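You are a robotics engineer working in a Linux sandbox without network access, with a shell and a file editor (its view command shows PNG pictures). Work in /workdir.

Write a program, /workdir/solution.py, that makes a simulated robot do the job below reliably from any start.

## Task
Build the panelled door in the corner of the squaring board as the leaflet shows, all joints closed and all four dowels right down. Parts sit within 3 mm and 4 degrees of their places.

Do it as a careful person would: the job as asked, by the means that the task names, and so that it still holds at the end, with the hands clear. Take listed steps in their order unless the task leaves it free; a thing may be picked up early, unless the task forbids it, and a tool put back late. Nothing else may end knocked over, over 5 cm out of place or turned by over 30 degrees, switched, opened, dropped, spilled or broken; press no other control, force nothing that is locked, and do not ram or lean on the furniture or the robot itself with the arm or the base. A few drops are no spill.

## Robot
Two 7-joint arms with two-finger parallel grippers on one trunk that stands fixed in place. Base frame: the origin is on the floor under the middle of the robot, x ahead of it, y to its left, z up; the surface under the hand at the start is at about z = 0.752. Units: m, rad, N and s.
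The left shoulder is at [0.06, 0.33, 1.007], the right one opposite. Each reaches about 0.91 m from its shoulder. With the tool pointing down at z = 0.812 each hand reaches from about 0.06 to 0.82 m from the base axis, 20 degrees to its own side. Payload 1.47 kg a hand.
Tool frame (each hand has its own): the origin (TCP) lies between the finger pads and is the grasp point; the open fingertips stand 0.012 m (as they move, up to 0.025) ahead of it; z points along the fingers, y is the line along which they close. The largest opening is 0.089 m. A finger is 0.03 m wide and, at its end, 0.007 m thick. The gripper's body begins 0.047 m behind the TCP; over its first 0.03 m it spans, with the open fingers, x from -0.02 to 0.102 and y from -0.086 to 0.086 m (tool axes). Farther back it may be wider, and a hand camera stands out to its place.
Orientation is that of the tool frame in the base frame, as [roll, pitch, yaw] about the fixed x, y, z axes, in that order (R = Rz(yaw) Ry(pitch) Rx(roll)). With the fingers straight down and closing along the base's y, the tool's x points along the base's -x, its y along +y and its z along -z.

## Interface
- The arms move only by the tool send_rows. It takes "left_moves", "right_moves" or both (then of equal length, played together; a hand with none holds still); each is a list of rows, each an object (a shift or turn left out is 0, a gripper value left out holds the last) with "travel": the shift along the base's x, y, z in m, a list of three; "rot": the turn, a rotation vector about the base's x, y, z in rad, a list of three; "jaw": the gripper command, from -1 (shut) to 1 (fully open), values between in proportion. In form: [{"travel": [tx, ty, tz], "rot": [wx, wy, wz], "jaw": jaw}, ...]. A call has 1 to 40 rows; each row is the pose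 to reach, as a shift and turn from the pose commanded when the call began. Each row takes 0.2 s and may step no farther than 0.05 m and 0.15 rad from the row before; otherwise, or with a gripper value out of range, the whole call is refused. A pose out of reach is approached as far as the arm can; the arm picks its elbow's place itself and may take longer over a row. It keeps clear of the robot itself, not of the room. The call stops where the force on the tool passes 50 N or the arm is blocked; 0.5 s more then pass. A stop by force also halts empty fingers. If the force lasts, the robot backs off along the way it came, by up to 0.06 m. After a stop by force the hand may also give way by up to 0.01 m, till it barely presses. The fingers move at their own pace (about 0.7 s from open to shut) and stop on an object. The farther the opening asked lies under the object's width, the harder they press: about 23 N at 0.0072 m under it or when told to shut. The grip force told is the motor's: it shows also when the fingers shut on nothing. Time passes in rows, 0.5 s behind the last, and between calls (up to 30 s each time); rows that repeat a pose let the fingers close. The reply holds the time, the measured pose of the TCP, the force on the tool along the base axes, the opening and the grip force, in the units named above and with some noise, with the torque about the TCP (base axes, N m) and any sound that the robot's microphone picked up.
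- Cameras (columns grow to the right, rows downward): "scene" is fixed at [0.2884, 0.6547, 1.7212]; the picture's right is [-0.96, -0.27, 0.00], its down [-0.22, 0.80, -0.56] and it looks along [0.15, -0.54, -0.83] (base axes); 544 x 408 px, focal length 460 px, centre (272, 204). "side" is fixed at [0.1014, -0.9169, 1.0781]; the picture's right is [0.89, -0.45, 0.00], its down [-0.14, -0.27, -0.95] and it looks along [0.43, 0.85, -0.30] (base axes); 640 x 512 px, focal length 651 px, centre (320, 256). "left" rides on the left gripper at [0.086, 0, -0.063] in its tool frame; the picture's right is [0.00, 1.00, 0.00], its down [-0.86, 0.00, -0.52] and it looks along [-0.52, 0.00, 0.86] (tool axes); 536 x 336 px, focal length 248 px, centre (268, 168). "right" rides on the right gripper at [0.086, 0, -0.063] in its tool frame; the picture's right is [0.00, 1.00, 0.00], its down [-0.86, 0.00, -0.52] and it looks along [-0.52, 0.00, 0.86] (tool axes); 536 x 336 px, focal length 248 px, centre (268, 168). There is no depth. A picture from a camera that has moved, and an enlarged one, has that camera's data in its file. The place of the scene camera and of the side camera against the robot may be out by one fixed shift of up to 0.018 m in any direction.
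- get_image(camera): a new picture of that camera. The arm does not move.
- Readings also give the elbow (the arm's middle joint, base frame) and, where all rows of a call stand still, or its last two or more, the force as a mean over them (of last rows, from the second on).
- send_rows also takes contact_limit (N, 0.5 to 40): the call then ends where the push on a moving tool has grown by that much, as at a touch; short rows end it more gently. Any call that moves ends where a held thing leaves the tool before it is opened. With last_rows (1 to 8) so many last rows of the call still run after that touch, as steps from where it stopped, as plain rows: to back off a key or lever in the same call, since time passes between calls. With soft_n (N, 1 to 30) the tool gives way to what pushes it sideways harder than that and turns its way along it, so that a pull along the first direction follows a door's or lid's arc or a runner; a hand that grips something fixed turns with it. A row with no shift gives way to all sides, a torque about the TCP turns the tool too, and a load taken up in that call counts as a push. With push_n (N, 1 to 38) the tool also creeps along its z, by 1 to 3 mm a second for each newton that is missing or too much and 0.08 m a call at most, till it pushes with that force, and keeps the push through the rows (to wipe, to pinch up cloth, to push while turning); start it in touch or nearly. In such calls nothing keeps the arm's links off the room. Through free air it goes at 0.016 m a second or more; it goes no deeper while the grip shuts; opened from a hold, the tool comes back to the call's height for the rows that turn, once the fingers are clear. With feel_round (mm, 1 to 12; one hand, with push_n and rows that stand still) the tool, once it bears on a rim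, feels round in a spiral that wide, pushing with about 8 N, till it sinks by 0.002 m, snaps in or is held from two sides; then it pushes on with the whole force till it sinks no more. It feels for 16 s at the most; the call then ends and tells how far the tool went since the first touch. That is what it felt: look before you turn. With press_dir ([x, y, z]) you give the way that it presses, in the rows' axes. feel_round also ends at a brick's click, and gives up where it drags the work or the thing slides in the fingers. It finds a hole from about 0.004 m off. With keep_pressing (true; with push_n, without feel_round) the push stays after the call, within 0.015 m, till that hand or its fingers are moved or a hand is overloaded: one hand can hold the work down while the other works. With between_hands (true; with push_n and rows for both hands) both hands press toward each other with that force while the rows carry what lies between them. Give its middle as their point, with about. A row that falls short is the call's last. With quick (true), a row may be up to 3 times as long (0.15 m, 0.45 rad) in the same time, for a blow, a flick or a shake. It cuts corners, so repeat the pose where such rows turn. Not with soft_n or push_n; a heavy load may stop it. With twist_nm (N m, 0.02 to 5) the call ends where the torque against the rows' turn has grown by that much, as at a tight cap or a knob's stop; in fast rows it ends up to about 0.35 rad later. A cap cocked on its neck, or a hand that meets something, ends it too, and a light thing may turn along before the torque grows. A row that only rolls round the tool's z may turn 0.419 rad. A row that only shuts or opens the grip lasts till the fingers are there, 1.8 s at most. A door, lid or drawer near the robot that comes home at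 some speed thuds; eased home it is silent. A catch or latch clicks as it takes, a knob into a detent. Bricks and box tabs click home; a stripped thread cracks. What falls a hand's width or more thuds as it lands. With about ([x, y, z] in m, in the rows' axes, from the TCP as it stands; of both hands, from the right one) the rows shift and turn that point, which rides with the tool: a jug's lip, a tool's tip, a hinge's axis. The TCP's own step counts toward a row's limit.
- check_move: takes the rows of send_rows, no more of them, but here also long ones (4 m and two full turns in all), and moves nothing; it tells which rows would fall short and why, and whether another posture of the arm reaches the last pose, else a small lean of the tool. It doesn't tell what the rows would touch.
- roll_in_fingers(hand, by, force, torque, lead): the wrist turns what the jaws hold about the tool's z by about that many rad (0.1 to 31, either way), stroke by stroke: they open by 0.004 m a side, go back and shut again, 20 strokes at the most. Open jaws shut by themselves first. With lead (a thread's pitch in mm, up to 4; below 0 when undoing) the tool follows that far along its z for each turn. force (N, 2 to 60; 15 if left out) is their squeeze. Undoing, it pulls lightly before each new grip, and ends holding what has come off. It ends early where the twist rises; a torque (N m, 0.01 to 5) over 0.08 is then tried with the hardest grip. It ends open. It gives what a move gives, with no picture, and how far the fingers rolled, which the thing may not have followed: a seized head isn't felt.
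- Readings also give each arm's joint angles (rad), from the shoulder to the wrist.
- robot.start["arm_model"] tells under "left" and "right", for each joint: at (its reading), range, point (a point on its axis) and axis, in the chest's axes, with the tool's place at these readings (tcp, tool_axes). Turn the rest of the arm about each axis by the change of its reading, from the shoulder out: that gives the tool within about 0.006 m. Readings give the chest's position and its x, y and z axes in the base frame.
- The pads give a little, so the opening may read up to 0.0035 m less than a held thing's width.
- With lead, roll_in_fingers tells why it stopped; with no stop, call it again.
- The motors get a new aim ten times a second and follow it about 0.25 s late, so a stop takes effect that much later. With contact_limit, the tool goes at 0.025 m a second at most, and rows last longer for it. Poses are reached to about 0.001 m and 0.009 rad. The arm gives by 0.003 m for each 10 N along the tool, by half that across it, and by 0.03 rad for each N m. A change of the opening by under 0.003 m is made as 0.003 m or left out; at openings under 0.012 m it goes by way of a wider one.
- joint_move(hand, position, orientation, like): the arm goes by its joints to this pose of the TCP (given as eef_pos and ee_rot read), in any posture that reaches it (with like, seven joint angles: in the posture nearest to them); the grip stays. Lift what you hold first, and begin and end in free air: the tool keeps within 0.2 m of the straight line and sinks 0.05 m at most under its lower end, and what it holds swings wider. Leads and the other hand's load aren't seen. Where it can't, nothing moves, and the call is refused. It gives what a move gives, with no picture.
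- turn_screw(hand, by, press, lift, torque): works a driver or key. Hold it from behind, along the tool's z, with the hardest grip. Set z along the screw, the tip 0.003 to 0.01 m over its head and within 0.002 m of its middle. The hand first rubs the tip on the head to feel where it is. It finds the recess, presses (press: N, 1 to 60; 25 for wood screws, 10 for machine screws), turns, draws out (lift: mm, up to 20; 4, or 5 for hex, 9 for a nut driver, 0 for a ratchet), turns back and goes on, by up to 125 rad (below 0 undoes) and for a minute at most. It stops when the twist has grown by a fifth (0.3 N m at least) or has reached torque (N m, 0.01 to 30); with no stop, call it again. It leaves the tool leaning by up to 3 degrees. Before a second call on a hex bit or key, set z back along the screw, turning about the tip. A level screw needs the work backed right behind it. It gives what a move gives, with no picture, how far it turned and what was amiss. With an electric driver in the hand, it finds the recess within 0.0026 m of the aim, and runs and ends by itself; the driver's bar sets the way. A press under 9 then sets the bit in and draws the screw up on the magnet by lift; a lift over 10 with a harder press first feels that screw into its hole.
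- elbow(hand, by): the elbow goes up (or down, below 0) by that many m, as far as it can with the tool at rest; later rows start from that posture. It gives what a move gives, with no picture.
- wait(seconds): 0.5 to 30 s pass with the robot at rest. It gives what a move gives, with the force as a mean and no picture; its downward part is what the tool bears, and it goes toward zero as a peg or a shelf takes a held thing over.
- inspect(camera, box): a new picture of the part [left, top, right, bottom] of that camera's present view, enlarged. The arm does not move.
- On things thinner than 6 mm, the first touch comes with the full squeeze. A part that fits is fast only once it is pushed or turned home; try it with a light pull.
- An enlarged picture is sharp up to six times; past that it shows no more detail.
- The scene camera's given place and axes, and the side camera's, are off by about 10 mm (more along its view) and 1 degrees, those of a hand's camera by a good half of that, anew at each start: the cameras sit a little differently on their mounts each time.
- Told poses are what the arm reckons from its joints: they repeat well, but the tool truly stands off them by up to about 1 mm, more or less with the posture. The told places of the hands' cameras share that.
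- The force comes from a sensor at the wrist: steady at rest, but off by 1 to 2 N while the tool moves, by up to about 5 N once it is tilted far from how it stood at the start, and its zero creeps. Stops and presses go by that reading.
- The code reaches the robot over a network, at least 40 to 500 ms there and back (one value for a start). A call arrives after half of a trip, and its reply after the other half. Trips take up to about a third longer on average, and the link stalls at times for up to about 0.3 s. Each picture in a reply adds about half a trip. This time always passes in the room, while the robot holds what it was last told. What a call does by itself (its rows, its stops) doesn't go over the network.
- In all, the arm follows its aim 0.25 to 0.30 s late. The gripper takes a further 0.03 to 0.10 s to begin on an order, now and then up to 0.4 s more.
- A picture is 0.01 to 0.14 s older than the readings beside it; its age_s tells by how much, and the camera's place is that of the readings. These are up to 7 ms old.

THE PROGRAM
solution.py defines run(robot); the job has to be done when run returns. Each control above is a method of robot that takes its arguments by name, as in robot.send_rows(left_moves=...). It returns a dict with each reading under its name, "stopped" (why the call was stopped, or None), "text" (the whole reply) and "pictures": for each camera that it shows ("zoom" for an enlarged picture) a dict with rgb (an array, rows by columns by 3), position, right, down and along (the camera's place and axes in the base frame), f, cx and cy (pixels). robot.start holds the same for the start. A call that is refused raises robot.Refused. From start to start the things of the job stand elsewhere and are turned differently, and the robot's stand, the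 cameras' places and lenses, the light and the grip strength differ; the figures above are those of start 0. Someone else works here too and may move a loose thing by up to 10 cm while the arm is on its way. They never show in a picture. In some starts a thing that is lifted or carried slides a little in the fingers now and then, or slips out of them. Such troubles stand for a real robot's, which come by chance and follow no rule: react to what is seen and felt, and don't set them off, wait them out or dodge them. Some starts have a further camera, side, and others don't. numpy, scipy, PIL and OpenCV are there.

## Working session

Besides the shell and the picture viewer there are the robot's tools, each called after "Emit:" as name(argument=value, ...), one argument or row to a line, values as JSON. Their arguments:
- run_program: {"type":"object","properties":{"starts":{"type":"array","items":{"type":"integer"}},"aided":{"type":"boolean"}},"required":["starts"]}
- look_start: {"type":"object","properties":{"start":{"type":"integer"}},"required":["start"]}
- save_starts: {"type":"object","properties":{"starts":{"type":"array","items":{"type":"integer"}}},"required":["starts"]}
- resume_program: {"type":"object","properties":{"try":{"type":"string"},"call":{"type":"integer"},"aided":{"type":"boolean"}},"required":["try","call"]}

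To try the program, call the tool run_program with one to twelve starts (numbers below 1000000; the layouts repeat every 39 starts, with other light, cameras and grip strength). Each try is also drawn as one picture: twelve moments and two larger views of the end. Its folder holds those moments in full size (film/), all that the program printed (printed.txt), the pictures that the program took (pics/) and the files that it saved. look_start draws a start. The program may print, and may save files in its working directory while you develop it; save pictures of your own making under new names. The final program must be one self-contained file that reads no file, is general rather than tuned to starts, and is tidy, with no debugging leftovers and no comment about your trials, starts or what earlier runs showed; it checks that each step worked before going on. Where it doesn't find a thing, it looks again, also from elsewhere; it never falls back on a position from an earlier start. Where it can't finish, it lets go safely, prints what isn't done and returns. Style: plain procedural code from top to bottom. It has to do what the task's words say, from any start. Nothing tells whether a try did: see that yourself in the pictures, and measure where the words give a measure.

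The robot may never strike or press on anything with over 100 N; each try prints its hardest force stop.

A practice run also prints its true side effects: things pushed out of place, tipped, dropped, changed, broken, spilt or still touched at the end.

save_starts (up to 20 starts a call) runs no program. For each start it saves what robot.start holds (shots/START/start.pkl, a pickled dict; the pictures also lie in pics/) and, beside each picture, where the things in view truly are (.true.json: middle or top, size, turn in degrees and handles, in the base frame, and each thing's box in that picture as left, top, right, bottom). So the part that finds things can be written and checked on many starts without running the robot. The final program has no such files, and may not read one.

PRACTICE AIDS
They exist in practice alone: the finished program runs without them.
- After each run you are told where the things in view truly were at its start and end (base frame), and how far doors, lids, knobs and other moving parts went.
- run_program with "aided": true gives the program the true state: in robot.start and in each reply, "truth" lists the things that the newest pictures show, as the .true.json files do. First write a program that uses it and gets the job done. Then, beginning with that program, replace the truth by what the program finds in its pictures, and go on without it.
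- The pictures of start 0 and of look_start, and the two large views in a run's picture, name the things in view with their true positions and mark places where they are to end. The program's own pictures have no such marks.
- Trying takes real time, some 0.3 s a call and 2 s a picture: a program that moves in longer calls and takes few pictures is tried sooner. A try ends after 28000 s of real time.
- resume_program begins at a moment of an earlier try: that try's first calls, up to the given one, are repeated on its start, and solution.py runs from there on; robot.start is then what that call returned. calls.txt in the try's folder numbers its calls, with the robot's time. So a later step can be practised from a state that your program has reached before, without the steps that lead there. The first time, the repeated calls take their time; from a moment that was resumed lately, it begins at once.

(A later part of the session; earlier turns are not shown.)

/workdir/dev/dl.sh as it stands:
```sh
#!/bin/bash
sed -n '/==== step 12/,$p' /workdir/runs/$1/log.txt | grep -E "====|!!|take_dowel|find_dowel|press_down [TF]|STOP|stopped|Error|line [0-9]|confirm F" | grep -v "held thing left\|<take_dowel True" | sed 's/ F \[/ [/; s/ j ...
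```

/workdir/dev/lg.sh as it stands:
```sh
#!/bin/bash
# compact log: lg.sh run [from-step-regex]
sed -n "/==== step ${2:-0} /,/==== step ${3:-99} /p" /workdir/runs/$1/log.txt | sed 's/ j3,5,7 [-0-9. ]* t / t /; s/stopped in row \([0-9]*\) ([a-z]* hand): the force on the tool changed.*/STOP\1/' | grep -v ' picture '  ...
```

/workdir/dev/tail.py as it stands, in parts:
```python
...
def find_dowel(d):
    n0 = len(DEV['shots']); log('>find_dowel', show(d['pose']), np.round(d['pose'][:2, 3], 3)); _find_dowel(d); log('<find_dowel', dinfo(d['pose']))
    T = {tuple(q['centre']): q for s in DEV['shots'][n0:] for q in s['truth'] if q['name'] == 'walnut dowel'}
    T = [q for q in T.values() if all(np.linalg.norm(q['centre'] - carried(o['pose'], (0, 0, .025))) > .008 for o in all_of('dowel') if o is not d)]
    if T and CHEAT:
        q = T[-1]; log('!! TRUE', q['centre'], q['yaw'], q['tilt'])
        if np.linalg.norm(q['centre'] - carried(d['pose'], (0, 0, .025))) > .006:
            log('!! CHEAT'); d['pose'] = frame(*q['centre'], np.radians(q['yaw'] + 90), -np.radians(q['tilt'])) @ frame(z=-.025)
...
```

```bash
cd /workdir && dev/lg.sh 019_start18 1 2 | grep -v "^ *#[0-9]* [lr] J" | head -70 | cut -c1-150; grep -h "held thing" runs/019_start10/log.txt | cut -c1-200 | head -8
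```

```text
==== step 1 the first stile after call 62 real 200 cpu 33
>take left stile cost 0.1 shift 0 z 27.1 ypr [0. 0. 0.] open 54 from (510.6 266.9 740.0 1.8) to B(220.0 156.0 0.0 90.0)
 #64 l 2 L (510.4 267.0 867.3 1.7) F [0.8, -0.7, 0.6] w 0.0887 0.1 t 118.7 
 confirm True stile (510.5 266.9 740.0 1.9) moved 0.0 [1. 1. 1.] 0.71 truth-est(0.4 -0.9 0.0 0 tilt 0)
 #67 l 2 L (511.3 266.6 802.0 1.7) F [-0.1, -0.6, 0.6] w 0.0541 0.1 t 121.5 
 #68 l 1 L5 (511.1 266.2 767.3 1.7) F [0.4, -0.6, 0.6] w 0.0541 0.1 t 123.6 
 #69 l 1 L (510.8 266.2 766.9 2.1) F [0.3, -0.5, 0.6] w 0.0401 18.4 t 125.0 
<take True
>carry 
 #70 l 1 L (510.9 266.6 792.2 2.3) F [0.7, -0.3, -0.8] w 0.0401 18.7 t 126.0 
 #71 l 15 L B(219.5 157.4 46.4 90.3) F [0.2, -0.6, -0.9] w 0.0401 18.6 t 129.9 
 #72 l 1 L3 B(219.5 156.3 26.7 90.3) F [0.3, -0.3, 0.9] w 0.0401 18.4 t 131.8 STOP1
 #73 l 1 L B(219.6 156.3 26.7 90.4) F [0.6, -0.5, 0.2] w 0.0496 0.0 t 133.4 
 #74 l 2 L B(219.3 156.4 76.3 90.4) F [0.1, -0.6, 0.3] w 0.0496 0.1 t 134.7 
 #75 l 2 L B(219.3 156.1 126.6 90.0) F [0.6, -0.4, 0.0] w 0.0887 0.0 t 135.8 
 confirm True stile B(220.3 156.5 0.0 90.4) moved 0.7 [1. 1. 1.] 0.71 truth-est(1.2 -0.1 0.0 -0 tilt 0)
>push ('B(40.0 156.5 0.0 180.0)', array([0.2094, 0.07  , 0.003 ]))
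 #79 l 2 L B(264.4 156.6 61.8 179.8) F [0.2, -0.3, 0.6] w 0.0697 0.0 t 141.8 
 #80 l 2 L4 B(263.7 156.7 21.9 179.8) F [0.0, -0.7, 0.9] w 0.0697 0.0 t 144.1 
 #81 l 40 L8 B(106.7 155.6 22.0 179.8) F [-0.2, -0.3, 1.0] w 0.07 0.2 t 152.9 
 #82 l 14 L8 B(54.4 155.9 21.5 -180.0) F [-0.8, -0.3, 1.1] w 0.07 0.0 t 157.0 STOP14
 #83 l 3 L B(59.1 156.4 72.3 -180.0) F [0.5, -0.1, -0.1] w 0.0697 0.0 t 158.3 
<push short -0.2
>push ('B(22.0 290.0 0.0 -90.0)', array([0.0195, 0.01  ]))
 #86 l 2 L (330.1 519.7 1007.0 -0.1) F [0.4, -0.5, 0.3] w 0.0887 0.0 t 164.9 
 #89 r 2 L B(22.0 323.9 75.0 -90.0) F [0.4, 0.0, 0.0] w 0.0099 0.1 t 171.6 
 #90 r 2 L4 B(22.0 323.9 35.4 -90.0) F [0.3, 0.0, 0.5] w 0.0099 0.2 t 173.9 
 #91 r 6 L8 B(20.6 306.1 35.6 -90.2) F [0.0, -4.5, 1.8] w 0.0099 0.2 t 175.8 
 !! OFF [ 1.4 -4.4  0.5] [-0.004  0.003 -0.004]
 #92 r 3 L B(22.0 311.1 85.2 -90.0) F [0.0, -0.1, 0.7] w 0.0099 0.0 t 177.3 
<push short 1.5
>push ('B(40.0 146.5 0.0 180.0)', array([0.008, 0.07 , 0.003]))
 #94 r 2 L B(62.8 146.0 61.8 -179.9) F [0.1, 0.0, 0.3] w 0.07 0.1 t 181.9 
 #95 r 2 L4 B(62.6 146.4 38.4 -179.9) F [-0.2, 0.5, 1.0] w 0.07 0.2 t 184.0 STOP2
 #96 r 1 L B(62.3 146.2 62.2 -179.9) F [0.7, 0.6, 0.8] w 0.07 0.0 t 185.1 
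<push short 8.0
#97 r 4 L B(51.9 146.6 135.5 -179.9) F [0.4, -0.3, 0.7] w 0.0887 0.1 t 186.7 
confirm False stile B(26.6 145.8 0.0 88.9) moved 1.5 [0.1  0.5  0.06] 0.17 truth-est(1.3 -21.7 0.0 1 tilt 0)
>find_again ('right', 'stile', 'B(28.0 146.5 0.0 90.0)')
 #100 r 3 L B(37.8 146.5 185.6 180.0) F [0.5, -0.3, 1.4] w 0.0887 0.1 t 189.9 
 #104 r 2 L B(69.5 73.1 194.4 -105.1) F [0.0, -0.4, 0.1] w 0.0887 0.0 t 195.3 
 #108 r 2 L B(50.0 212.8 216.8 105.2) F [0.1, -0.1, 0.2] w 0.0887 0.1 t 201.8 
 confirm False stile B(26.3 145.4 0.0 89.2) moved 2.0 [0.2  0.45 0.  ] 0.59 truth-est(1.6 -22.0 0.0 1 tilt 0)
 #112 r 2 L B(37.9 146.5 285.9 179.9) F [0.4, -0.3, 1.1] w 0.0887 0.1 t 226.7 
 #116 r 2 L B(85.1 67.5 294.4 -120.0) F [-0.3, -0.3, 0.4] w 0.0887 0.1 t 231.5 
 #120 r 2 L B(27.9 316.5 275.4 -90.1) F [-0.7, -0.7, -0.2] w 0.0887 0.1 t 236.8 
 confirm False stile B(29.8 145.7 0.0 89.7) moved 1.9 [0.33 0.66 0.  ] 0.88 truth-est(1.2 -18.6 0.0 0 tilt 0)
<find_again ('B(49.4 169.1 0.0 89.5)', 'tilt 0', 'truth-est(-22.3 0.9 0.0 0 tilt 0)')
>take right stile cost 0.2 shift 0 z 27.1 ypr [180.   0.   0.] open 54 from B(49.4 169.1 0.0 89.5) to B(220.0 156.0 0.0 90.0)
 #124 r 2 L B(49.2 168.8 127.3 -90.5) F [0.2, 0.1, 0.1] w 0.0887 0.0 t 261.1 
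 confirm False stile B(48.9 169.3 0.0 89.5) moved 0.5 [0.92 0.   0.5 ] 0.53 truth-est(-22.5 0.4 0.0 0 tilt 0)
 >find_again ('right', 'stile', 'B(49.4 169.1 0.0 89.5)')
  #128 r 2 L B(59.7 168.9 185.9 -180.0) F [0.4, -0.5, 1.1] w 0.0887 0.2 t 267.0 
  #132 r 2 L B(87.6 84.3 204.8 -120.2) F [-0.1, -0.1, -0.1] w 0.0887 0.1 t 272.3 
  #136 r 2 L B(49.5 233.0 216.8 90.1) F [0.3, -0.3, 0.2] w 0.0887 0.0 t 278.8 
  confirm False stile B(49.3 169.0 0.0 89.6) moved 0.2 [0.9  0.34 0.25] 1.82 truth-est(-22.2 0.8 0.0 0 tilt 0)
 <find_again ('B(48.5 144.4 10.9 89.2)', 'tilt 5', 'truth-est(3.3 0.3 -10.6 1 tilt 0)')
<take False
>take right stile cost 0.2 shift 0 z 27.1 ypr [180.   0.   0.] open 54 from B(48.5 144.4 10.9 89.2) to B(220.0 156.0 0.0 90.0)
 #140 r 2 L B(47.7 155.7 137.3 -90.9) F [-0.1, 0.1, -0.1] w 0.0887 0.1 t 304.8 
 confirm True stile B(47.3 146.2 10.7 88.7) moved 2.1 [0.7  1.   0.38] 0.49 truth-est(1.6 -1.0 -10.6 1 tilt 0)
 #143 r 2 L B(46.6 151.5 72.7 -91.3) F [0.2, -0.1, 0.0] w 0.0541 0.0 t 308.1 
 #144 r 1 L5 B(47.2 148.5 38.3 -91.3) F [-0.1, 0.1, 0.0] w 0.0541 0.1 t 310.3 
 #145 r 1 L B(47.3 148.7 38.1 -91.2) F [-0.5, -0.8, 0.2] w 0.0401 18.2 t 311.6 
<take True
>carry 
 #146 r 1 L B(47.1 148.2 63.0 -91.3) F [-0.2, 0.2, -1.1] w 0.0401 18.6 t 312.7 
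 #147 r 10 L B(219.7 155.8 47.1 -89.8) F [-0.2, -0.3, 0.0] w 0.0401 18.0 t 315.7 
 #148 r 1 L3 B(219.8 155.9 37.9 -90.1) F [0.6, 0.2, 0.5] w 0.0401 18.7 t 317.2 STOP1
 #149 r 1 L B(219.7 155.8 37.9 -90.1) F [0.2, -0.1, 0.3] w 0.0496 0.0 t 318.3 
 #71 l 16 L (521.4 134.4 796.0 -4.9) F [-0.2, 0.1, -0.1] w 0.0309 0.1 j3,5,7 -0.02 0.01 0.31 t 123.8 stopped in row 1 (left hand): the held thing left the tool; the commanded pose is now the measured 
 #203 l 8 L (496.5 130.6 796.0 3.5) F [0.0, -0.1, -0.1] w 0.0309 0.1 j3,5,7 -0.03 0.02 0.48 t 368.5 stopped in row 1 (left hand): the held thing left the tool; the commanded pose is now the measured o
 #325 r 24 L (392.7 -392.6 793.1 -63.2) F [-0.2, -0.3, 0.3] w 0.05 0.1 j3,5,7 0.11 0.02 0.90 t 546.4 stopped in row 1 (right hand): the held thing left the tool; the commanded pose is now the measured
 #687 l 22 L B(178.9 267.0 96.3 120.3) F [-0.1, -0.1, 0.5] w 0.0 22.7 j3,5,7 0.19 -0.17 0.01 t 1108.2 stopped in row 22 (left hand): the held thing left the tool; the commanded pose is now the measure
```

```bash
cd /workdir && for d in 014_start0 015_start3 015_start5 015_start6 019_start19; do echo $d; grep -E "find_again" runs/$d/log.txt | head -2 | cut -c1-150; done; dev/lg.sh 019_start19 1 2 | sed -n '7,16p' | cut -c1-150;  grep -E "^(11[4-9]|12[0-9])\b" runs/019_start12/calls.txt | cut -c1-200; ls runs/019_start12/film
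```

```text
014_start0
 >find_again ('left', 'stile', '(695.6 245.8 740.0 0.7)')
 <find_again ('(746.7 301.7 740.0 -0.0)', 'truth-est(0.3 0.3 0.0 0 tilt 0)')
015_start3
 >find_again ('right', 'panel', '(476.7 -331.9 740.0 105.1)')
 <find_again ('(455.0 -351.5 740.0 111.1)', 'truth-est(-0.5 0.2 0.0 -0 tilt 0)')
015_start5
 >find_again ('left', 'end rail', '(437.1 491.8 740.0 12.5)')
 <find_again ('(412.3 411.0 740.0 31.9)', 'truth-est(0.9 -1.7 0.0 0 tilt 0)')
015_start6
 >find_again ('right', 'muntin', '(702.9 -342.4 740.0 90.3)')
 <find_again ('(679.4 -399.4 740.0 91.1)', 'truth-est(-0.6 0.5 0.0 -0 tilt 0)')
019_start19
 >find_again ('left', 'stile', 'B(219.9 156.8 0.0 90.0)')
 <find_again ('B(220.9 222.5 4.9 90.1)', 'tilt 2', 'truth-est(0.2 1.5 -4.9 0 tilt 2)')
 #68 l 1 L5 (434.2 220.1 767.3 -3.8) F [0.1, 0.1, 0.1] w 0.0541 0.0 t 112.1 
 #69 l 1 L (434.2 220.5 768.2 -3.8) F [0.5, 1.3, 2.8] w 0.04 24.1 t 113.1 
<take True
>carry 
 #70 l 1 L (433.6 219.9 791.8 -3.9) F [0.5, 0.0, -1.3] w 0.04 24.5 t 114.1 
 #71 l 15 L B(220.1 156.5 47.8 90.1) F [0.2, 0.1, -1.3] w 0.04 23.8 t 117.9 
 #72 l 1 L3 B(219.9 156.6 32.9 90.0) F [0.1, -0.1, -1.2] w 0.04 24.4 t 119.5 STOP1
 #73 l 1 L B(220.4 155.7 32.5 90.0) F [0.1, -0.1, -0.1] w 0.0504 0.0 t 120.6 
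 #74 l 2 L B(221.0 155.1 82.4 90.0) F [-0.1, 0.1, -0.1] w 0.0504 0.0 t 121.6 
 #75 l 2 L B(220.4 155.5 132.8 90.0) F [0.1, 0.0, 0.0] w 0.0883 0.1 t 122.6 
114 198.7 s joint_move
115 199.9 s send_rows
116 202.1 s send_rows
117 207.6 s send_rows
118 209.5 s send_rows
119 215.8 s send_rows
120 217.0 s send_rows
121 219.8 s joint_move
122 221.2 s send_rows
123 223.4 s send_rows
124 225.2 s send_rows
125 226.4 s send_rows
126 229.3 s joint_move
127 231.0 s send_rows
128 233.0 s send_rows
129 233.9 s send_rows
00_0s.png
01_15s.png
02_34s.png
03_46s.png
04_64s.png
05_76s.png
06_118s.png
07_132s.png
08_190s.png
09_216s.png
10_271s.png
11_310s.png
```

```bash
cd /workdir && python -c "
from PIL import Image
ims=[Image.open('runs/019_start12/film/'+f) for f in ('08_190s.png','09_216s.png','10_271s.png')]
print(ims[0].size)
W=Image.new('RGB',(1600,560))
for i,im in enumerate(ims[1:]): W.paste(im.crop((170,110,430,292)).resize((800,560),Image.BICUBIC),(800*i,0))
W.save('/tmp/a.png')"
```

```text
(640, 400)
```

View /tmp/a.png

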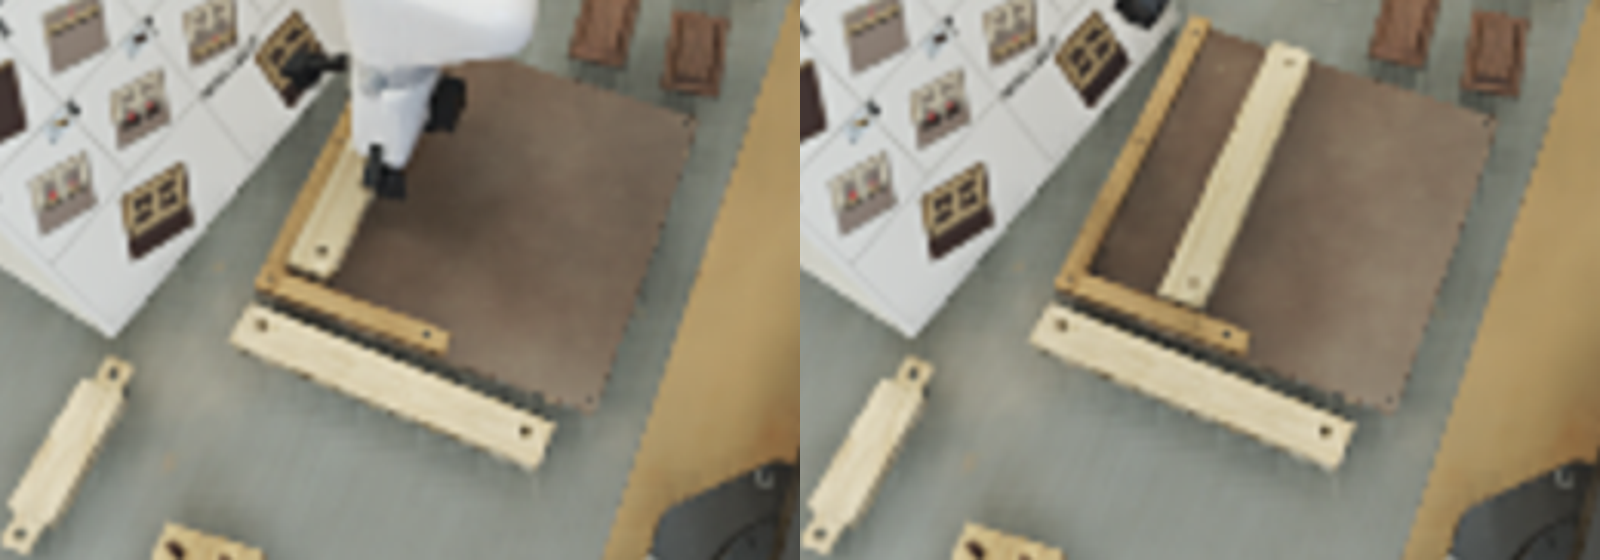

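```bash
cd /workdir && grep -h -B2 "held thing" runs/01[459]_start*/log.txt | grep -B2 -E "held thing" | grep -B1 -E "w 0.0[2-9].*held thing" | sed 's/ j3,5,7 [-0-9. ]* t / t /' | cut -c1-125; for s in 10 13 15 17 18 42; do echo "== $s"; dev/dl.sh 019_start$s | grep -v "^ >find_dowel\|TRUE" | sed 's/mid \[[^]]*\]//; s/>take_dowel/>t/; s/dowel cost//; s/from.* to/to/; s/<find_dowel/<f/'| cut -c1-120; done
```

```text
 #252 r 1 L (462.4 -229.6 789.1 103.1) F [-0.6, -0.7, -1.2] w 0.058 22.4 t 466.3 
 #253 r 15 L (386.1 -212.0 792.4 98.6) F [-0.8, -0.6, -1.2] w 0.0488 0.1 t 468.1 stopped in row 6 (right hand): the held thin
--
 #158 l 1 L (417.5 476.3 791.9 18.5) F [0.1, 0.0, -0.1] w 0.0403 0.0 t 279.7 
 #159 l 23 L (417.5 476.3 798.5 18.4) F [-0.4, -0.1, 0.1] w 0.0317 0.1 t 280.9 stopped in row 1 (left hand): the held thing l
--
 #425 r 1 L (459.8 -518.8 789.0 4.6) F [-0.4, -0.2, -0.7] w 0.0579 17.1 t 689.9 
 #426 r 19 L B(241.3 274.6 43.8 -100.1) F [-0.4, -0.4, -0.3] w 0.0486 0.0 t 694.0 stopped in row 17 (right hand): the held th
--
 #70 l 1 L (521.1 134.1 792.9 -4.9) F [-0.4, 0.0, -0.3] w 0.0401 0.7 t 123.0 
 #71 l 16 L (521.4 134.4 796.0 -4.9) F [-0.2, 0.1, -0.1] w 0.0309 0.1 t 123.8 stopped in row 1 (left hand): the held thing le
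--
 #202 l 1 L (496.5 131.0 792.8 3.5) F [-0.5, -0.2, 0.1] w 0.0401 0.1 t 367.8 
 #203 l 8 L (496.5 130.6 796.0 3.5) F [0.0, -0.1, -0.1] w 0.0309 0.1 t 368.5 stopped in row 1 (left hand): the held thing lef
--
 #324 r 1 L (392.3 -392.4 789.9 -63.2) F [-0.2, -0.5, 0.0] w 0.0581 0.1 t 545.4 
 #325 r 24 L (392.7 -392.6 793.1 -63.2) F [-0.2, -0.3, 0.3] w 0.05 0.1 t 546.4 stopped in row 1 (right hand): the held thing 
--
 #70 l 1 L (584.4 197.9 791.9 20.7) F [-0.7, 0.6, -1.7] w 0.04 24.5 t 113.4 
 #71 l 18 L B(195.7 102.0 70.7 113.7) F [-0.8, 0.3, 0.5] w 0.0308 0.0 t 116.9 stopped in row 14 (left hand): the held thing l
--
 #450 r 1 L5 B(209.3 108.6 37.3 -105.1) F [-0.8, 0.4, -0.7] w 0.0469 0.2 t 863.2 
 #451 r 1 L B(209.1 109.3 36.0 -105.1) F [-0.3, 0.1, -0.8] w 0.0211 0.0 t 865.4 stopped in row 1 (right hand): the held thing
--
 #471 r 1 L5 B(228.1 128.2 36.9 -104.7) F [-0.3, 0.2, -0.8] w 0.049 0.2 t 919.2 
 #472 r 1 L B(228.1 128.5 36.2 -104.7) F [-0.8, 0.3, -0.3] w 0.0207 0.4 t 921.4 stopped in row 1 (right hand): the held thing
== 10
==== step 12 the dowels after call 650 real 1506 cpu 281
>t left  0.4 shift 0 z 56.7 ypr [-90. -10. 0.] open 26 to B(177.0 270.0 6.0 -150.0)
 <f (666.7 230.5 771.0 0.0)  axis [0. 0. 1.] truth-est [23.3 37.5 0. ] yaw -123.0 tilt 0
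 !! CHEAT
>t right  8.1 shift -23 z 53.3 ypr [180. 38. 0.] open 26 to B(177.0 270.0 6.0 -30.0)
 #733 r 10 L6 B(175.7 269.7 74.3 -165.1) [-0.2, 0.4, 0.9] w 0.0048 0.0 t 1185.7 STOP10
<press_down True
>t right  1.3 shift -12 z 53.7 ypr [ 0. -30. 0.] open 26 to B(25.0 270.0 6.0 180.0)
 #750 r 10 L6 B(24.4 269.6 74.0 -179.8) [0.0, 0.3, 0.5] w 0.0041 0.1 t 1216.2 STOP10
<press_down True
>t left  0.7 shift 0 z 57.1 ypr [-45. 0. 0.] open 26 to B(177.0 20.0 6.0 180.0)
 !! DROP INJECTED at row 3 of 14 (586.3 113.7 843.3 -16.3)
 <f (625.7 192.9 754.8 0.0)  axis [-0. -0.48 0.88] truth-est [-0.7 2.1 10.2] yaw -138.0 tilt 0
 !! CHEAT
>t left  0.0 shift 0 z 57.1 ypr [45. 0. 0.] open 26 to B(177.0 20.0 6.0 90.0)
 #800 l 9 L5 B(176.6 20.7 76.8 134.8) [0.0, -0.1, 0.4] w 0.0099 28.1 t 1293.5 STOP7
 #802 l 5 L5 B(175.1 21.1 76.8 134.8) [-0.3, 0.0, 0.1] w 0.0099 28.0 t 1296.0 STOP4
 #808 l 10 L6 B(176.3 20.6 73.8 135.3) [0.1, -0.3, -0.2] w 0.0 1.1 t 1305.6 STOP10
<press_down True
>t left  0.0 shift 0 z 57.1 ypr [-45. 0. 0.] open 26 to B(25.0 20.0 6.0 180.0)
 !! DROP INJECTED at row 8 of 12 B(24.0 20.0 97.9 134.8)
 <f (692.9 86.9 745.0 0.0)  axis [ 0.52 -0.86 0. ] truth-est [1.1 1.1 0. ] yaw -150.0 tilt 90
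>t left  7.6 shift -24 z 46.8 ypr [180. 52. -0.] open 26 to B(76.0 145.0 25.0 -0.0)
 <f B(145.8 52.4 25.0 -180.0)  axis [0.93 0.35 0. ] truth-est [-34.6 23.5 0. ] yaw 180.0 tilt 0
 !! CHEAT
>t right  1.0 shift 0 z 57.1 ypr [90. 0. 0.] open 26 to B(25.0 20.0 6.0 120.0)
 #894 r 9 L5 B(24.5 19.8 76.8 -150.0) [-0.2, 0.4, 0.2] w 0.0099 27.7 t 1454.9 STOP8
 #896 r 5 L5 B(23.3 19.1 76.6 -150.0) [-0.4, 0.5, 0.0] w 0.0099 27.8 t 1457.4 STOP4
 #902 r 10 L6 B(24.3 19.4 74.0 -149.9) [-0.3, 0.3, 0.6] w 0.0041 0.1 t 1466.7 STOP10
<press_down True
==== step 13 the last check after call 903 real 2023 cpu 322
 #913 r 4 L8 B(217.9 144.6 21.2 -180.0) [-1.3, 0.2, 0.0] w 0.07 0.0 t 1486.7 STOP4
==== end 925 real 2072 cpu 324
== 13
==== step 12 the dowels after call 499 real 1019 cpu 55
>t left  0.0 shift 0 z 57.1 ypr [-90. 0. 0.] open 26 to B(177.0 270.0 6.0 -120.0)
 !! DROP INJECTED at row 3 of 18 B(37.4 -25.6 102.0 170.6)
 <f (720.6 222.8 745.0 0.0)  axis [-0.02 -1. 0. ] truth-est [0.4 1.2 0. ] yaw 178.0 tilt 90
>t left  7.7 shift -24 z 46.8 ypr [180. 52. -0.] open 26 to B(76.0 145.0 25.0 0.0)
 <f B(101.3 145.0 25.0 -179.8)  axis [ 1. -0.04 0. ] truth-est [-0.5 -1.9 0. ] yaw -89.0 tilt 90
>t left  7.7 shift -23 z 53.3 ypr [180. 38. 0.] open 26 to B(177.0 270.0 6.0 -150.0)
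 #610 l 9 L5 B(196.3 281.7 73.2 30.1) [-3.3, 1.4, 1.2] w 0.0101 27.5 t 1024.8 STOP8
 #612 l 5 L5 B(198.9 283.0 73.1 30.0) [-3.2, 1.5, 0.9] w 0.0101 27.5 t 1027.5 STOP4
 #614 l 5 L5 B(194.5 279.6 73.1 30.2) [-3.0, 1.6, 1.1] w 0.0101 27.8 t 1030.3 STOP4
 #616 l 5 L5 B(195.2 283.1 72.9 29.8) [-2.9, 1.6, 0.8] w 0.0101 27.8 t 1033.0 STOP4
 #618 l 5 L5 B(197.5 279.4 72.7 30.2) [-3.1, 1.2, 1.0] w 0.0101 27.4 t 1035.7 STOP4
 #620 l 5 L5 B(201.1 284.1 72.4 30.2) [-3.1, 1.5, 1.2] w 0.0101 28.0 t 1038.5 STOP4
 #622 l 5 L5 B(192.1 278.4 72.6 29.7) [-3.3, 1.5, 1.2] w 0.0101 28.3 t 1041.4 STOP4
 #624 l 5 L5 B(203.1 285.1 72.4 29.9) [-2.8, 1.6, 1.1] w 0.0101 28.4 t 1044.4 STOP4
 #626 l 5 L5 B(190.3 277.3 72.3 29.9) [-3.2, 1.5, 1.2] w 0.0101 27.7 t 1047.2 STOP4
 #628 l 5 L5 B(204.8 287.0 72.1 30.4) [-3.0, 1.3, 1.0] w 0.0101 27.5 t 1050.1 STOP4
 #630 l 5 L5 B(187.8 276.4 72.0 30.0) [-3.1, 1.3, 0.9] w 0.0101 27.7 t 1053.0 STOP4
 <f B(139.7 46.0 25.0 -179.8)  axis [-1. -0.01 0. ] truth-est [ -30.5 -220.1 20. ] yaw 43.0 tilt 180
 !! CHEAT
>t left  0.0 shift 0 z 57.1 ypr [0. 0. 0.] open 26 to B(177.0 270.0 6.0 150.0)
 #667 l 9 L5 B(176.9 270.2 76.6 149.9) [-0.6, 0.9, 1.2] w 0.0101 27.3 t 1111.0 STOP8
 #669 l 5 L5 B(174.8 270.9 76.5 150.3) [-0.3, 0.5, 0.8] w 0.0101 28.0 t 1113.7 STOP4
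 #671 l 5 L5 B(179.1 269.4 76.7 149.9) [-0.3, 0.5, 0.7] w 0.0101 28.5 t 1116.4 STOP4
 #673 l 5 L5 B(175.6 267.5 76.6 149.9) [-0.2, 0.5, 1.0] w 0.0101 27.7 t 1119.2 STOP4
 #675 l 5 L5 B(178.2 271.3 76.2 149.9) [-0.1, 0.5, 0.9] w 0.0101 27.5 t 1121.9 STOP3
 #677 l 5 L5 B(172.3 273.1 76.2 150.3) [-0.2, 0.4, 1.1] w 0.0101 28.1 t 1124.7 STOP4
 #679 l 5 L5 B(181.6 268.1 76.0 149.9) [-0.1, 0.6, 1.1] w 0.0101 27.6 t 1127.5 STOP4
 #681 l 5 L5 B(170.3 273.0 75.7 149.9) [-0.2, 0.3, 0.7] w 0.0101 27.4 t 1130.5 STOP5
 #683 l 5 L5 B(184.1 266.9 75.0 150.3) [-0.3, 0.4, 0.6] w 0.0101 27.8 t 1133.4 STOP4
 #685 l 5 L5 B(167.8 275.0 74.3 149.9) [0.0, 0.5, 1.0] w 0.0101 27.9 t 1136.4 STOP5
 #687 l 5 L5 B(185.1 264.8 73.5 149.9) [-0.3, 0.7, 0.5] w 0.0101 27.7 t 1139.3 STOP5
 <f B(137.5 246.9 17.5 -179.8)  axis [0.99 0.14 0. ] truth-est [-36. -25.2 7.5] yaw 60.0 tilt 90
 !! CHEAT
>t left  7.7 shift -23 z 53.3 ypr [180. 38. 0.] open 26 to B(177.0 270.0 6.0 -150.0)
 #723 l 9 L5 B(196.1 281.8 72.4 30.4) [-2.8, 1.4, 0.7] w 0.0101 28.2 t 1200.9 STOP8
 #725 l 5 L5 B(199.1 282.4 72.4 29.7) [-2.8, 1.4, 0.7] w 0.0101 27.5 t 1203.6 STOP4
 #727 l 5 L5 B(194.0 280.0 72.2 30.1) [-2.9, 1.4, 0.9] w 0.0101 28.2 t 1206.5 STOP4
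 #729 l 5 L5 B(195.7 283.5 72.0 30.4) [-2.6, 1.4, 1.2] w 0.0101 27.5 t 1209.3 STOP4
 #731 l 5 L5 B(197.8 279.4 72.1 29.7) [-3.1, 1.4, 1.1] w 0.0101 28.1 t 1212.1 STOP4
 #733 l 5 L5 B(200.9 283.8 71.9 30.3) [-2.9, 1.5, 1.0] w 0.0101 28.2 t 1214.9 STOP4
 #735 l 5 L5 B(192.4 279.0 71.8 29.9) [-2.9, 1.5, 0.9] w 0.0101 27.8 t 1217.6 STOP4
 #737 l 5 L5 B(202.8 284.3 71.8 29.9) [-3.1, 1.5, 1.0] w 0.0101 27.6 t 1220.3 STOP4
 #739 l 5 L5 B(190.2 277.8 71.7 30.3) [-3.0, 1.4, 1.2] w 0.0101 28.2 t 1223.2 STOP4
 #741 l 5 L5 B(205.3 286.6 71.7 30.1) [-3.2, 1.4, 1.3] w 0.0101 27.9 t 1226.0 STOP4
 #743 l 5 L5 B(187.9 275.7 71.7 29.9) [-3.0, 1.6, 1.0] w 0.0101 27.7 t 1228.8 STOP4
 <f B(139.7 45.9 25.0 -179.8)  axis [1. 0.01 0. ] truth-est [ -29.4 -219.1 20. ] yaw -63.0 tilt 0
 !! CHEAT
>t left  0.0 shift 0 z 57.1 ypr [-45. 0. 0.] open 26 to B(177.0 270.0 6.0 180.0)
 #780 l 9 L5 B(177.2 270.0 76.9 135.2) [0.1, 0.6, 1.0] w 0.0101 27.9 t 1289.9 STOP8
 #782 l 5 L5 B(174.9 272.3 76.7 134.6) [-0.1, 0.6, 0.9] w 0.0101 27.9 t 1292.6 STOP4
 #784 l 5 L5 B(178.6 268.5 76.7 135.2) [-0.2, 0.7, 0.8] w 0.0101 27.5 t 1295.2 STOP4
 #786 l 5 L5 B(175.1 268.2 76.7 134.6) [-0.2, 0.5, 0.9] w 0.0101 27.9 t 1297.9 STOP4
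 #788 l 5 L5 B(179.2 270.8 76.6 135.2) [-0.1, 0.7, 0.7] w 0.0101 27.7 t 1300.5 STOP3
 #790 l 5 L5 B(173.2 273.9 76.6 135.2) [-0.2, 0.3, 1.1] w 0.0101 27.5 t 1303.1 STOP3
 #792 l 5 L5 B(179.9 267.2 76.5 135.2) [-0.3, 0.7, 0.7] w 0.0101 27.4 t 1305.9 STOP4
 #794 l 5 L5 B(171.6 274.7 76.5 134.9) [-0.2, 0.4, 1.1] w 0.0101 28.1 t 1308.9 STOP4
 #796 l 5 L5 B(182.7 264.6 76.2 134.9) [-0.4, 0.7, 0.5] w 0.0101 27.7 t 1311.7 STOP4
 #798 l 5 L5 B(170.3 277.3 75.4 134.9) [-0.1, 0.6, 0.8] w 0.0101 27.7 t 1314.5 STOP5
 #800 l 5 L5 B(183.5 263.0 74.9 135.4) [-0.1, 0.6, 0.5] w 0.0101 27.6 t 1317.4 STOP5
 <f B(137.8 246.7 17.5 -179.8)  axis [0.99 0.13 0. ] truth-est [-33.7 -29.3 7.5] yaw -135.0 tilt 90
 !! CHEAT
>t left  7.7 shift -23 z 53.3 ypr [180. 38. 0.] open 26 to B(177.0 270.0 6.0 -150.0)
 #836 l 9 L5 B(196.0 281.9 72.3 29.7) [-2.9, 1.6, 1.2] w 0.0101 27.3 t 1381.2 STOP8
 #838 l 5 L5 B(198.9 282.1 72.4 29.7) [-2.5, 1.5, 1.0] w 0.0101 27.5 t 1383.9 STOP4
 #840 l 5 L5 B(194.5 280.7 72.3 30.3) [-2.8, 1.6, 0.7] w 0.0101 28.1 t 1386.6 STOP4
 #842 l 5 L5 B(195.6 283.1 72.0 30.0) [-3.0, 1.8, 0.9] w 0.0101 28.0 t 1389.5 STOP4
 #844 l 5 L5 B(197.3 279.0 71.8 30.5) [-2.8, 1.7, 0.6] w 0.0101 27.8 t 1392.3 STOP4
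 #846 l 5 L5 B(201.2 284.1 71.7 29.6) [-2.8, 1.7, 1.0] w 0.0101 27.9 t 1395.3 STOP4
 #848 l 5 L5 B(191.7 279.1 71.6 30.4) [-2.9, 1.7, 0.8] w 0.0101 27.8 t 1398.1 STOP4
 #850 l 5 L5 B(203.2 284.4 71.7 29.7) [-2.8, 1.8, 0.9] w 0.0101 27.9 t 1400.9 STOP4
 #852 l 5 L5 B(190.5 277.9 71.4 30.0) [-2.8, 1.7, 0.7] w 0.0101 27.4 t 1403.6 STOP4
 #854 l 5 L5 B(205.1 286.1 71.6 29.9) [-3.0, 1.7, 0.7] w 0.0101 27.2 t 1406.5 STOP4
 #856 l 5 L5 B(188.1 276.2 71.4 30.3) [-3.0, 1.8, 1.0] w 0.0101 28.1 t 1409.4 STOP4
 <f B(139.7 45.8 25.0 -179.8)  axis [1. 0. 0.] truth-est [ -29.4 -219.3 20. ] yaw 60.0 tilt 180
 !! CHEAT
>t left  0.0 shift 0 z 57.1 ypr [0. 0. 0.] open 26 to B(177.0 270.0 6.0 150.0)
 #893 l 9 L5 B(177.1 270.1 77.0 150.2) [-0.1, 0.6, 0.9] w 0.0101 27.9 t 1472.0 STOP7
 #895 l 5 L5 B(175.1 271.6 76.9 149.7) [-0.3, 0.9, 0.9] w 0.0101 27.7 t 1474.8 STOP4
 #897 l 5 L5 B(179.3 268.8 76.8 150.2) [-0.1, 0.9, 1.1] w 0.0101 28.1 t 1477.4 STOP3
 #899 l 5 L5 B(175.3 267.4 76.8 150.2) [0.0, 0.9, 0.8] w 0.0101 28.0 t 1480.2 STOP4
 #901 l 5 L5 B(177.8 272.9 76.7 149.7) [-0.1, 0.8, 0.9] w 0.0101 28.2 t 1482.8 STOP3
 #903 l 5 L5 B(172.9 271.8 76.6 150.1) [0.0, 0.9, 1.0] w 0.0101 28.5 t 1485.6 STOP4
 #905 l 5 L5 B(181.0 268.0 76.6 150.1) [-0.1, 0.8, 1.3] w 0.0101 27.7 t 1488.4 STOP4
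 #907 l 5 L5 B(170.5 273.7 76.4 150.1) [-0.3, 1.0, 0.8] w 0.0101 27.5 t 1491.2 STOP4
 #909 l 5 L5 B(183.8 266.5 76.1 150.1) [-0.1, 0.9, 1.0] w 0.0101 28.2 t 1493.9 STOP4
 #911 l 5 L5 B(168.0 274.8 75.5 150.1) [-0.1, 0.8, 0.8] w 0.0101 27.5 t 1496.8 STOP4
 #913 l 5 L5 B(185.8 264.7 75.0 149.5) [0.0, 0.6, 1.2] w 0.0101 27.8 t 1499.6 STOP5
 <f B(139.8 46.1 25.0 -179.8)  axis [ 1. -0.02 0. ] truth-est [ -30.3 -228.9 0. ] yaw 58.0 tilt 90
 !! CHEAT
>t left  7.7 shift -23 z 53.3 ypr [180. 38. 0.] open 26 to B(177.0 270.0 6.0 -150.0)
 #949 l 9 L5 B(196.1 281.6 72.1 30.1) [-2.8, 1.6, 1.2] w 0.0101 28.2 t 1562.1 STOP8
 #951 l 5 L5 B(198.9 282.5 71.9 30.0) [-2.8, 1.6, 1.1] w 0.0101 28.0 t 1565.0 STOP4
 #953 l 5 L5 B(194.4 280.0 72.0 30.1) [-2.7, 1.0, 1.5] w 0.0101 28.0 t 1567.7 STOP4
 #955 l 5 L5 B(195.2 283.3 72.0 29.8) [-2.9, 1.5, 0.9] w 0.0101 27.9 t 1570.5 STOP4
 #957 l 5 L5 B(197.3 279.4 72.0 30.1) [-2.7, 1.7, 1.5] w 0.0101 28.0 t 1573.2 STOP4
 #959 l 5 L5 B(201.9 284.0 71.4 30.1) [-2.7, 1.8, 1.6] w 0.0101 28.0 t 1575.9 STOP4
 #961 l 5 L5 B(192.1 278.5 71.4 30.0) [-2.9, 1.7, 1.4] w 0.0101 27.9 t 1578.7 STOP4
 #963 l 5 L5 B(203.3 285.0 71.2 30.1) [-3.1, 1.9, 1.5] w 0.0101 27.9 t 1581.5 STOP4
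 #965 l 5 L5 B(189.6 277.3 71.4 30.3) [-2.9, 1.6, 1.4] w 0.0101 28.4 t 1584.3 STOP4
 #967 l 5 L5 B(205.2 286.4 71.2 29.5) [-2.9, 1.5, 1.2] w 0.0101 27.6 t 1587.2 STOP4
 #969 l 5 L5 B(187.7 276.7 71.4 30.1) [-2.8, 1.5, 1.3] w 0.0101 27.9 t 1590.1 STOP4
 <f B(139.7 45.9 25.0 -179.8)  axis [1. 0.01 0. ] truth-est [ -29.4 -220.2 20. ] yaw -64.0 tilt 0
 !! CHEAT
>t left  0.0 shift 0 z 57.1 ypr [-45. 0. 0.] open 26 to B(177.0 270.0 6.0 180.0)
 #1006 l 9 L5 B(177.0 270.1 76.9 135.0) [-0.2, 0.9, 1.4] w 0.0101 27.7 t 1652.2 STOP8
 #1008 l 5 L5 B(175.5 272.2 76.7 135.0) [-0.2, 0.9, 1.0] w 0.0101 28.1 t 1655.0 STOP4
 #1010 l 5 L5 B(178.1 267.8 76.6 134.9) [-0.1, 0.9, 0.9] w 0.0101 28.1 t 1657.8 STOP4
 #1012 l 5 L5 B(175.3 268.4 76.5 135.0) [-0.2, 0.9, 1.3] w 0.0101 27.4 t 1660.5 STOP4
 #1014 l 5 L5 B(178.7 271.4 76.4 135.0) [0.2, 0.8, 1.3] w 0.0101 28.0 t 1663.2 STOP4
 #1016 l 5 L5 B(173.5 273.4 75.9 135.0) [-0.3, 1.0, 1.1] w 0.0101 27.7 t 1666.2 STOP4
 #1018 l 5 L5 B(180.8 266.2 75.5 135.0) [-0.1, 0.6, 0.7] w 0.0101 28.0 t 1669.0 STOP4
 #1020 l 5 L5 B(171.7 274.9 74.7 134.9) [-0.2, 0.8, 0.8] w 0.0101 28.3 t 1672.0 STOP5
 #1022 l 5 L5 B(182.3 265.8 73.9 134.9) [-0.2, 0.8, 0.7] w 0.0101 28.4 t 1675.0 STOP5
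 #1024 l 5 L5 B(169.2 276.7 73.4 135.0) [-0.3, 0.7, 0.8] w 0.0101 28.2 t 1678.0 STOP5
 #1026 l 5 L5 B(183.6 263.3 72.7 135.0) [-0.1, 0.8, 0.8] w 0.0101 28.0 t 1680.9 STOP5
==== end 1031 real 2096 cpu 128
== 15
==== step 12 the dowels after call 595 real 1261 cpu 113
>t left  1.3 shift -12 z 53.7 ypr [ 0. -30. 0.] open 26 to B(177.0 270.0 6.0 120.0)
 !! DROP INJECTED at row 5 of 20 (607.4 0.8 839.3 -17.1)
 <f (615.9 82.5 745.0 0.0)  axis [ 0.88 -0.47 0. ] truth-est [0.1 0.5 0. ] yaw -117.0 tilt 90
>t left  8.0 shift -23 z 53.3 ypr [180. 38. 0.] open 26 to B(177.0 270.0 6.0 150.0)
 #678 r 10 L6 B(175.8 269.9 74.8 -164.9) [0.0, -0.4, 0.7] w 0.0029 0.1 t 1160.4 STOP10
<press_down True
>t right  6.2 shift -23 z 53.3 ypr [ 0. -38. 0.] open 26 to B(25.0 270.0 6.0 180.0)
 !! DROP INJECTED at row 12 of 20 B(16.8 189.4 92.2 -176.9)
 <f (654.5 249.8 771.0 0.0)  axis [0. 0. 1.] truth-est [42.5 12.2 0. ] yaw -73.0 tilt 0
 !! CHEAT
==== end 722 real 1514 cpu 130
== 17
==== step 12 the dowels after call 590 real 1128 cpu 77
>t left  0.9 shift 0 z 55.5 ypr [-90. -20. 0.] open 26 to B(177.0 270.0 6.0 -150.0)
 #637 r 10 L6 B(176.5 270.4 73.8 164.9) [-0.3, 0.4, 0.6] w 0.0 22.2 t 1002.5 STOP10
<press_down True
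>t right  7.1 shift -24 z 50.3 ypr [ 0. -45. 0.] open 26 to B(25.0 270.0 6.0 180.0)
 !! DROP INJECTED at row 3 of 18 B(-25.3 -14.5 83.6 -140.0)
 <f (745.4 90.9 745.0 0.0)  axis [-0.45 0.89 0. ] truth-est [2.6 2.1 0. ] yaw -155.0 tilt 90
>t left  7.9 shift -24 z 43.3 ypr [180. 58. -0.] open 26 to B(76.0 145.0 25.0 0.0)
 <f B(99.1 145.1 25.0 180.0)  axis [-1. -0.01 0. ] truth-est [-0.8 0.2 0. ] yaw -89.0 tilt 90
>t right  8.3 shift -23 z 53.3 ypr [180. 38. 0.] open 26 to B(25.0 270.0 6.0 -90.0)
 #734 r 10 L6 B(24.5 269.8 74.3 -179.8) [-0.2, 0.5, 1.3] w 0.0 22.0 t 1169.1 STOP10
<press_down True
>t left  0.7 shift 0 z 57.1 ypr [-90. 0. 0.] open 26 to B(177.0 20.0 6.0 -120.0)
 !! DROP INJECTED at row 10 of 14 B(176.5 19.5 97.4 150.0)
 <f (725.9 271.2 771.0 0.0)  axis [0. 0. 1.] truth-est [ 40.1 -18.2 0. ] yaw -115.0 tilt 0
 !! CHEAT
>t left  7.7 shift -23 z 53.3 ypr [180. 38. 0.] open 26 to B(177.0 20.0 6.0 30.0)
 #789 l 10 L6 B(176.7 20.3 74.5 119.9) [0.5, 0.0, 1.3] w 0.0041 0.0 t 1261.2 STOP10
<press_down True
>t left  0.4 shift 0 z 56.7 ypr [-90. -10. 0.] open 26 to B(25.0 20.0 6.0 -120.0)
 !! DROP INJECTED at row 1 of 11 (734.0 126.3 842.8 -27.1)
 <f (719.0 131.8 745.0 0.0)  axis [-0.46 -0.89 0. ] truth-est [0. 1.2 0. ] yaw -23.0 tilt 90
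>t left  7.8 shift -24 z 46.8 ypr [180. 52. -0.] open 26 to B(76.0 145.0 25.0 0.0)
 <f B(100.2 144.6 25.0 180.0)  axis [-1. -0.04 0. ] truth-est [-0.7 -0.3 0. ] yaw -88.0 tilt 90
>t left  7.8 shift -23 z 53.3 ypr [180. 38. 0.] open 26 to B(25.0 20.0 6.0 90.0)
 #879 l 10 L6 B(27.5 17.7 74.6 135.0) [0.4, -0.2, 1.3] w 0.0031 0.2 t 1413.7 STOP10
<press_down True
==== step 13 the last check after call 880 real 1706 cpu 128
 #893 r 4 L8 B(217.4 144.5 21.7 180.0) [-1.4, 0.7, 0.2] w 0.0704 0.0 t 1439.7 STOP4
==== end 905 real 1756 cpu 130
== 18
==== step 12 the dowels after call 755 real 1804 cpu 254
>t left  0.0 shift 0 z 57.1 ypr [-90. 0. 0.] open 26 to B(177.0 270.0 6.0 -120.0)
 #794 l 10 L6 B(176.0 270.6 74.3 149.9) [-1.0, 0.4, 0.8] w 0.0037 0.0 t 1481.7 STOP10
<press_down True
>t left  0.4 shift 0 z 56.7 ypr [-90. -10. 0.] open 26 to B(25.0 270.0 6.0 -120.0)
 !! DROP INJECTED at row 13 of 21 B(42.3 161.6 106.7 154.5)
 <f B(51.0 85.7 45.0 180.0)  axis [0. 0. 1.] truth-est [-0.3 -3. 0. ] yaw -114.0 tilt 0
>t left  0.4 shift -4 z 56.7 ypr [ 0. -10. 0.] open 26 to B(25.0 270.0 6.0 150.0)
 !! OFF [ 1.1 -0.4 4.9] [ 0.001 -0.005 0.002]
<press_down True
>t left  0.0 shift 0 z 57.1 ypr [-90. 0. 0.] open 26 to B(177.0 20.0 6.0 -120.0)
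 !! DROP INJECTED at row 1 of 14 (653.4 372.5 842.1 -12.5)
 <f (731.0 388.4 745.0 0.0)  axis [-0.7 0.71 0. ] truth-est [ 2. -0.4 0. ] yaw -134.0 tilt 90
>t left  7.8 shift -24 z 43.3 ypr [180. 58. -0.] open 26 to B(76.0 145.0 25.0 0.0)
 <f B(100.0 143.1 25.0 180.0)  axis [-1. -0.01 0. ] truth-est [-0.3 -2.7 0. ] yaw -90.0 tilt 90
>t left  7.4 shift -23 z 53.3 ypr [180. 38. 0.] open 26 to B(177.0 20.0 6.0 30.0)
 #937 l 10 L6 B(176.2 20.3 74.4 164.9) [-0.6, 0.4, 1.4] w 0.0041 0.1 t 1736.2 STOP10
<press_down True
>t left  0.0 shift 0 z 57.1 ypr [-90. 0. 0.] open 26 to B(25.0 20.0 6.0 -90.0)
 #953 l 10 L6 B(24.6 20.0 74.4 179.9) [-0.6, 0.4, 0.4] w 0.0037 0.0 t 1764.7 STOP10
<press_down True
==== step 13 the last check after call 954 real 2218 cpu 288
==== end 977 real 2263 cpu 290
== 42
==== step 12 the dowels after call 584 real 1206 cpu 76
>t left  0.9 shift 9 z 55.5 ypr [180. -20. 0.] open 26 to B(177.0 270.0 6.0 -60.0)
 !! DROP INJECTED at row 8 of 19 B(77.2 98.6 103.8 139.3)
 <f B(52.7 30.0 25.0 -179.9)  axis [0.66 0.75 0. ] truth-est [-1. -0. 0.] yaw -40.0 tilt 90
>t left  8.0 shift -23 z 53.3 ypr [180. 38. 0.] open 26 to B(177.0 270.0 6.0 180.0)
 #667 r 10 L6 B(174.9 269.9 74.7 -179.9) [0.3, -0.2, -0.9] w 0.004 0.5 t 1162.2 STOP10
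<press_down True
>t left  1.1 shift 4 z 56.7 ypr [180. -10. 0.] open 26 to B(25.0 20.0 6.0 -30.0)
 !! DROP INJECTED at row 1 of 10 (761.6 145.4 843.6 -18.1)
 <f (773.9 205.4 745.0 0.0)  axis [-0.24 -0.97 0. ] truth-est [0.1 0.6 0. ] yaw -15.0 tilt 90
>t left  10.3 shift -22 z 25.0 ypr [107. 0. -90.] open 58 to B(76.0 145.0 25.0 -0.0)
 <f B(102.2 147.0 25.0 -179.9)  axis [-1. 0.02 0. ] truth-est [-0.2 0.8 0. ] yaw -91.0 tilt 90
>t right  8.3 shift -23 z 53.3 ypr [180. 38. 0.] open 26 to B(25.0 270.0 6.0 -90.0)
 #757 r 9 L5 B(24.0 292.2 73.1 90.4) [0.4, -0.1, -0.5] w 0.0099 27.4 t 1324.1 STOP8
 #759 r 5 L5 B(25.7 295.3 73.1 89.3) [0.0, 0.0, -0.6] w 0.0099 28.3 t 1327.1 STOP4
 #767 r 10 L6 B(24.8 270.2 74.6 179.9) [0.1, -0.1, 0.1] w 0.004 0.0 t 1342.3 STOP10
<press_down True
>t left  0.7 shift 0 z 57.1 ypr [180. 0. 0.] open 26 to B(177.0 20.0 6.0 -30.0)
 <f B(103.7 -43.1 -7.0 -179.9)  axis [-0.78 -0.63 0. ] truth-est [-4.2 2.7 0. ] yaw -60.0 tilt 90
>t left  9.9 shift -23 z 35.2 ypr [180. 74. -0.] open 18 to B(76.0 145.0 25.0 -0.0)
 <f B(18.6 59.5 25.0 -179.9)  axis [-0.47 0.88 0. ] truth-est [-1. 1.6 0. ] yaw 29.0 tilt 90
>t left  7.5 shift -23 z 53.3 ypr [180. 38. 0.] open 26 to B(177.0 20.0 6.0 30.0)
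 !! DROP INJECTED at row 9 of 20 B(116.6 19.1 101.6 179.1)
 <f B(109.9 17.9 25.0 -179.9)  axis [-0.96 0.29 0. ] truth-est [-0.8 0.7 0. ] yaw 74.0 tilt 90
>t left  7.4 shift -23 z 53.3 ypr [180. 38. 0.] open 26 to B(177.0 20.0 6.0 30.0)
 #892 l 10 L6 B(176.3 20.2 74.1 164.9) [-0.1, 0.1, -0.2] w 0.0 6.5 t 1575.9 STOP10
<press_down True
>t left  0.4 shift 4 z 56.7 ypr [180. -10. 0.] open 26 to B(25.0 20.0 6.0 -30.0)
 !! DROP INJECTED at row 9 of 12 B(29.4 18.2 96.6 150.0)
 <f B(23.5 7.7 25.3 -179.9)  axis [-0.27 -0.95 0.16] truth-est [-1.2 -0.2 -0.3] yaw -18.0 tilt 90
>t right  8.6 shift -23 z 53.3 ypr [180. 38. 0.] open 26 to B(25.0 20.0 6.0 150.0)
 #950 r 10 L6 B(33.1 21.8 71.2 -164.8) [-0.3, -0.5, -1.5] w 0.0099 0.0 t 1681.7 STOP10
<press_down True
==== step 13 the last check after call 951 real 1988 cpu 142
 #961 r 4 L8 B(217.8 144.8 20.9 -179.7) [-1.1, -0.5, -1.1] w 0.07 0.1 t 1703.4 STOP4
==== end 973 real 2036 cpu 144
```

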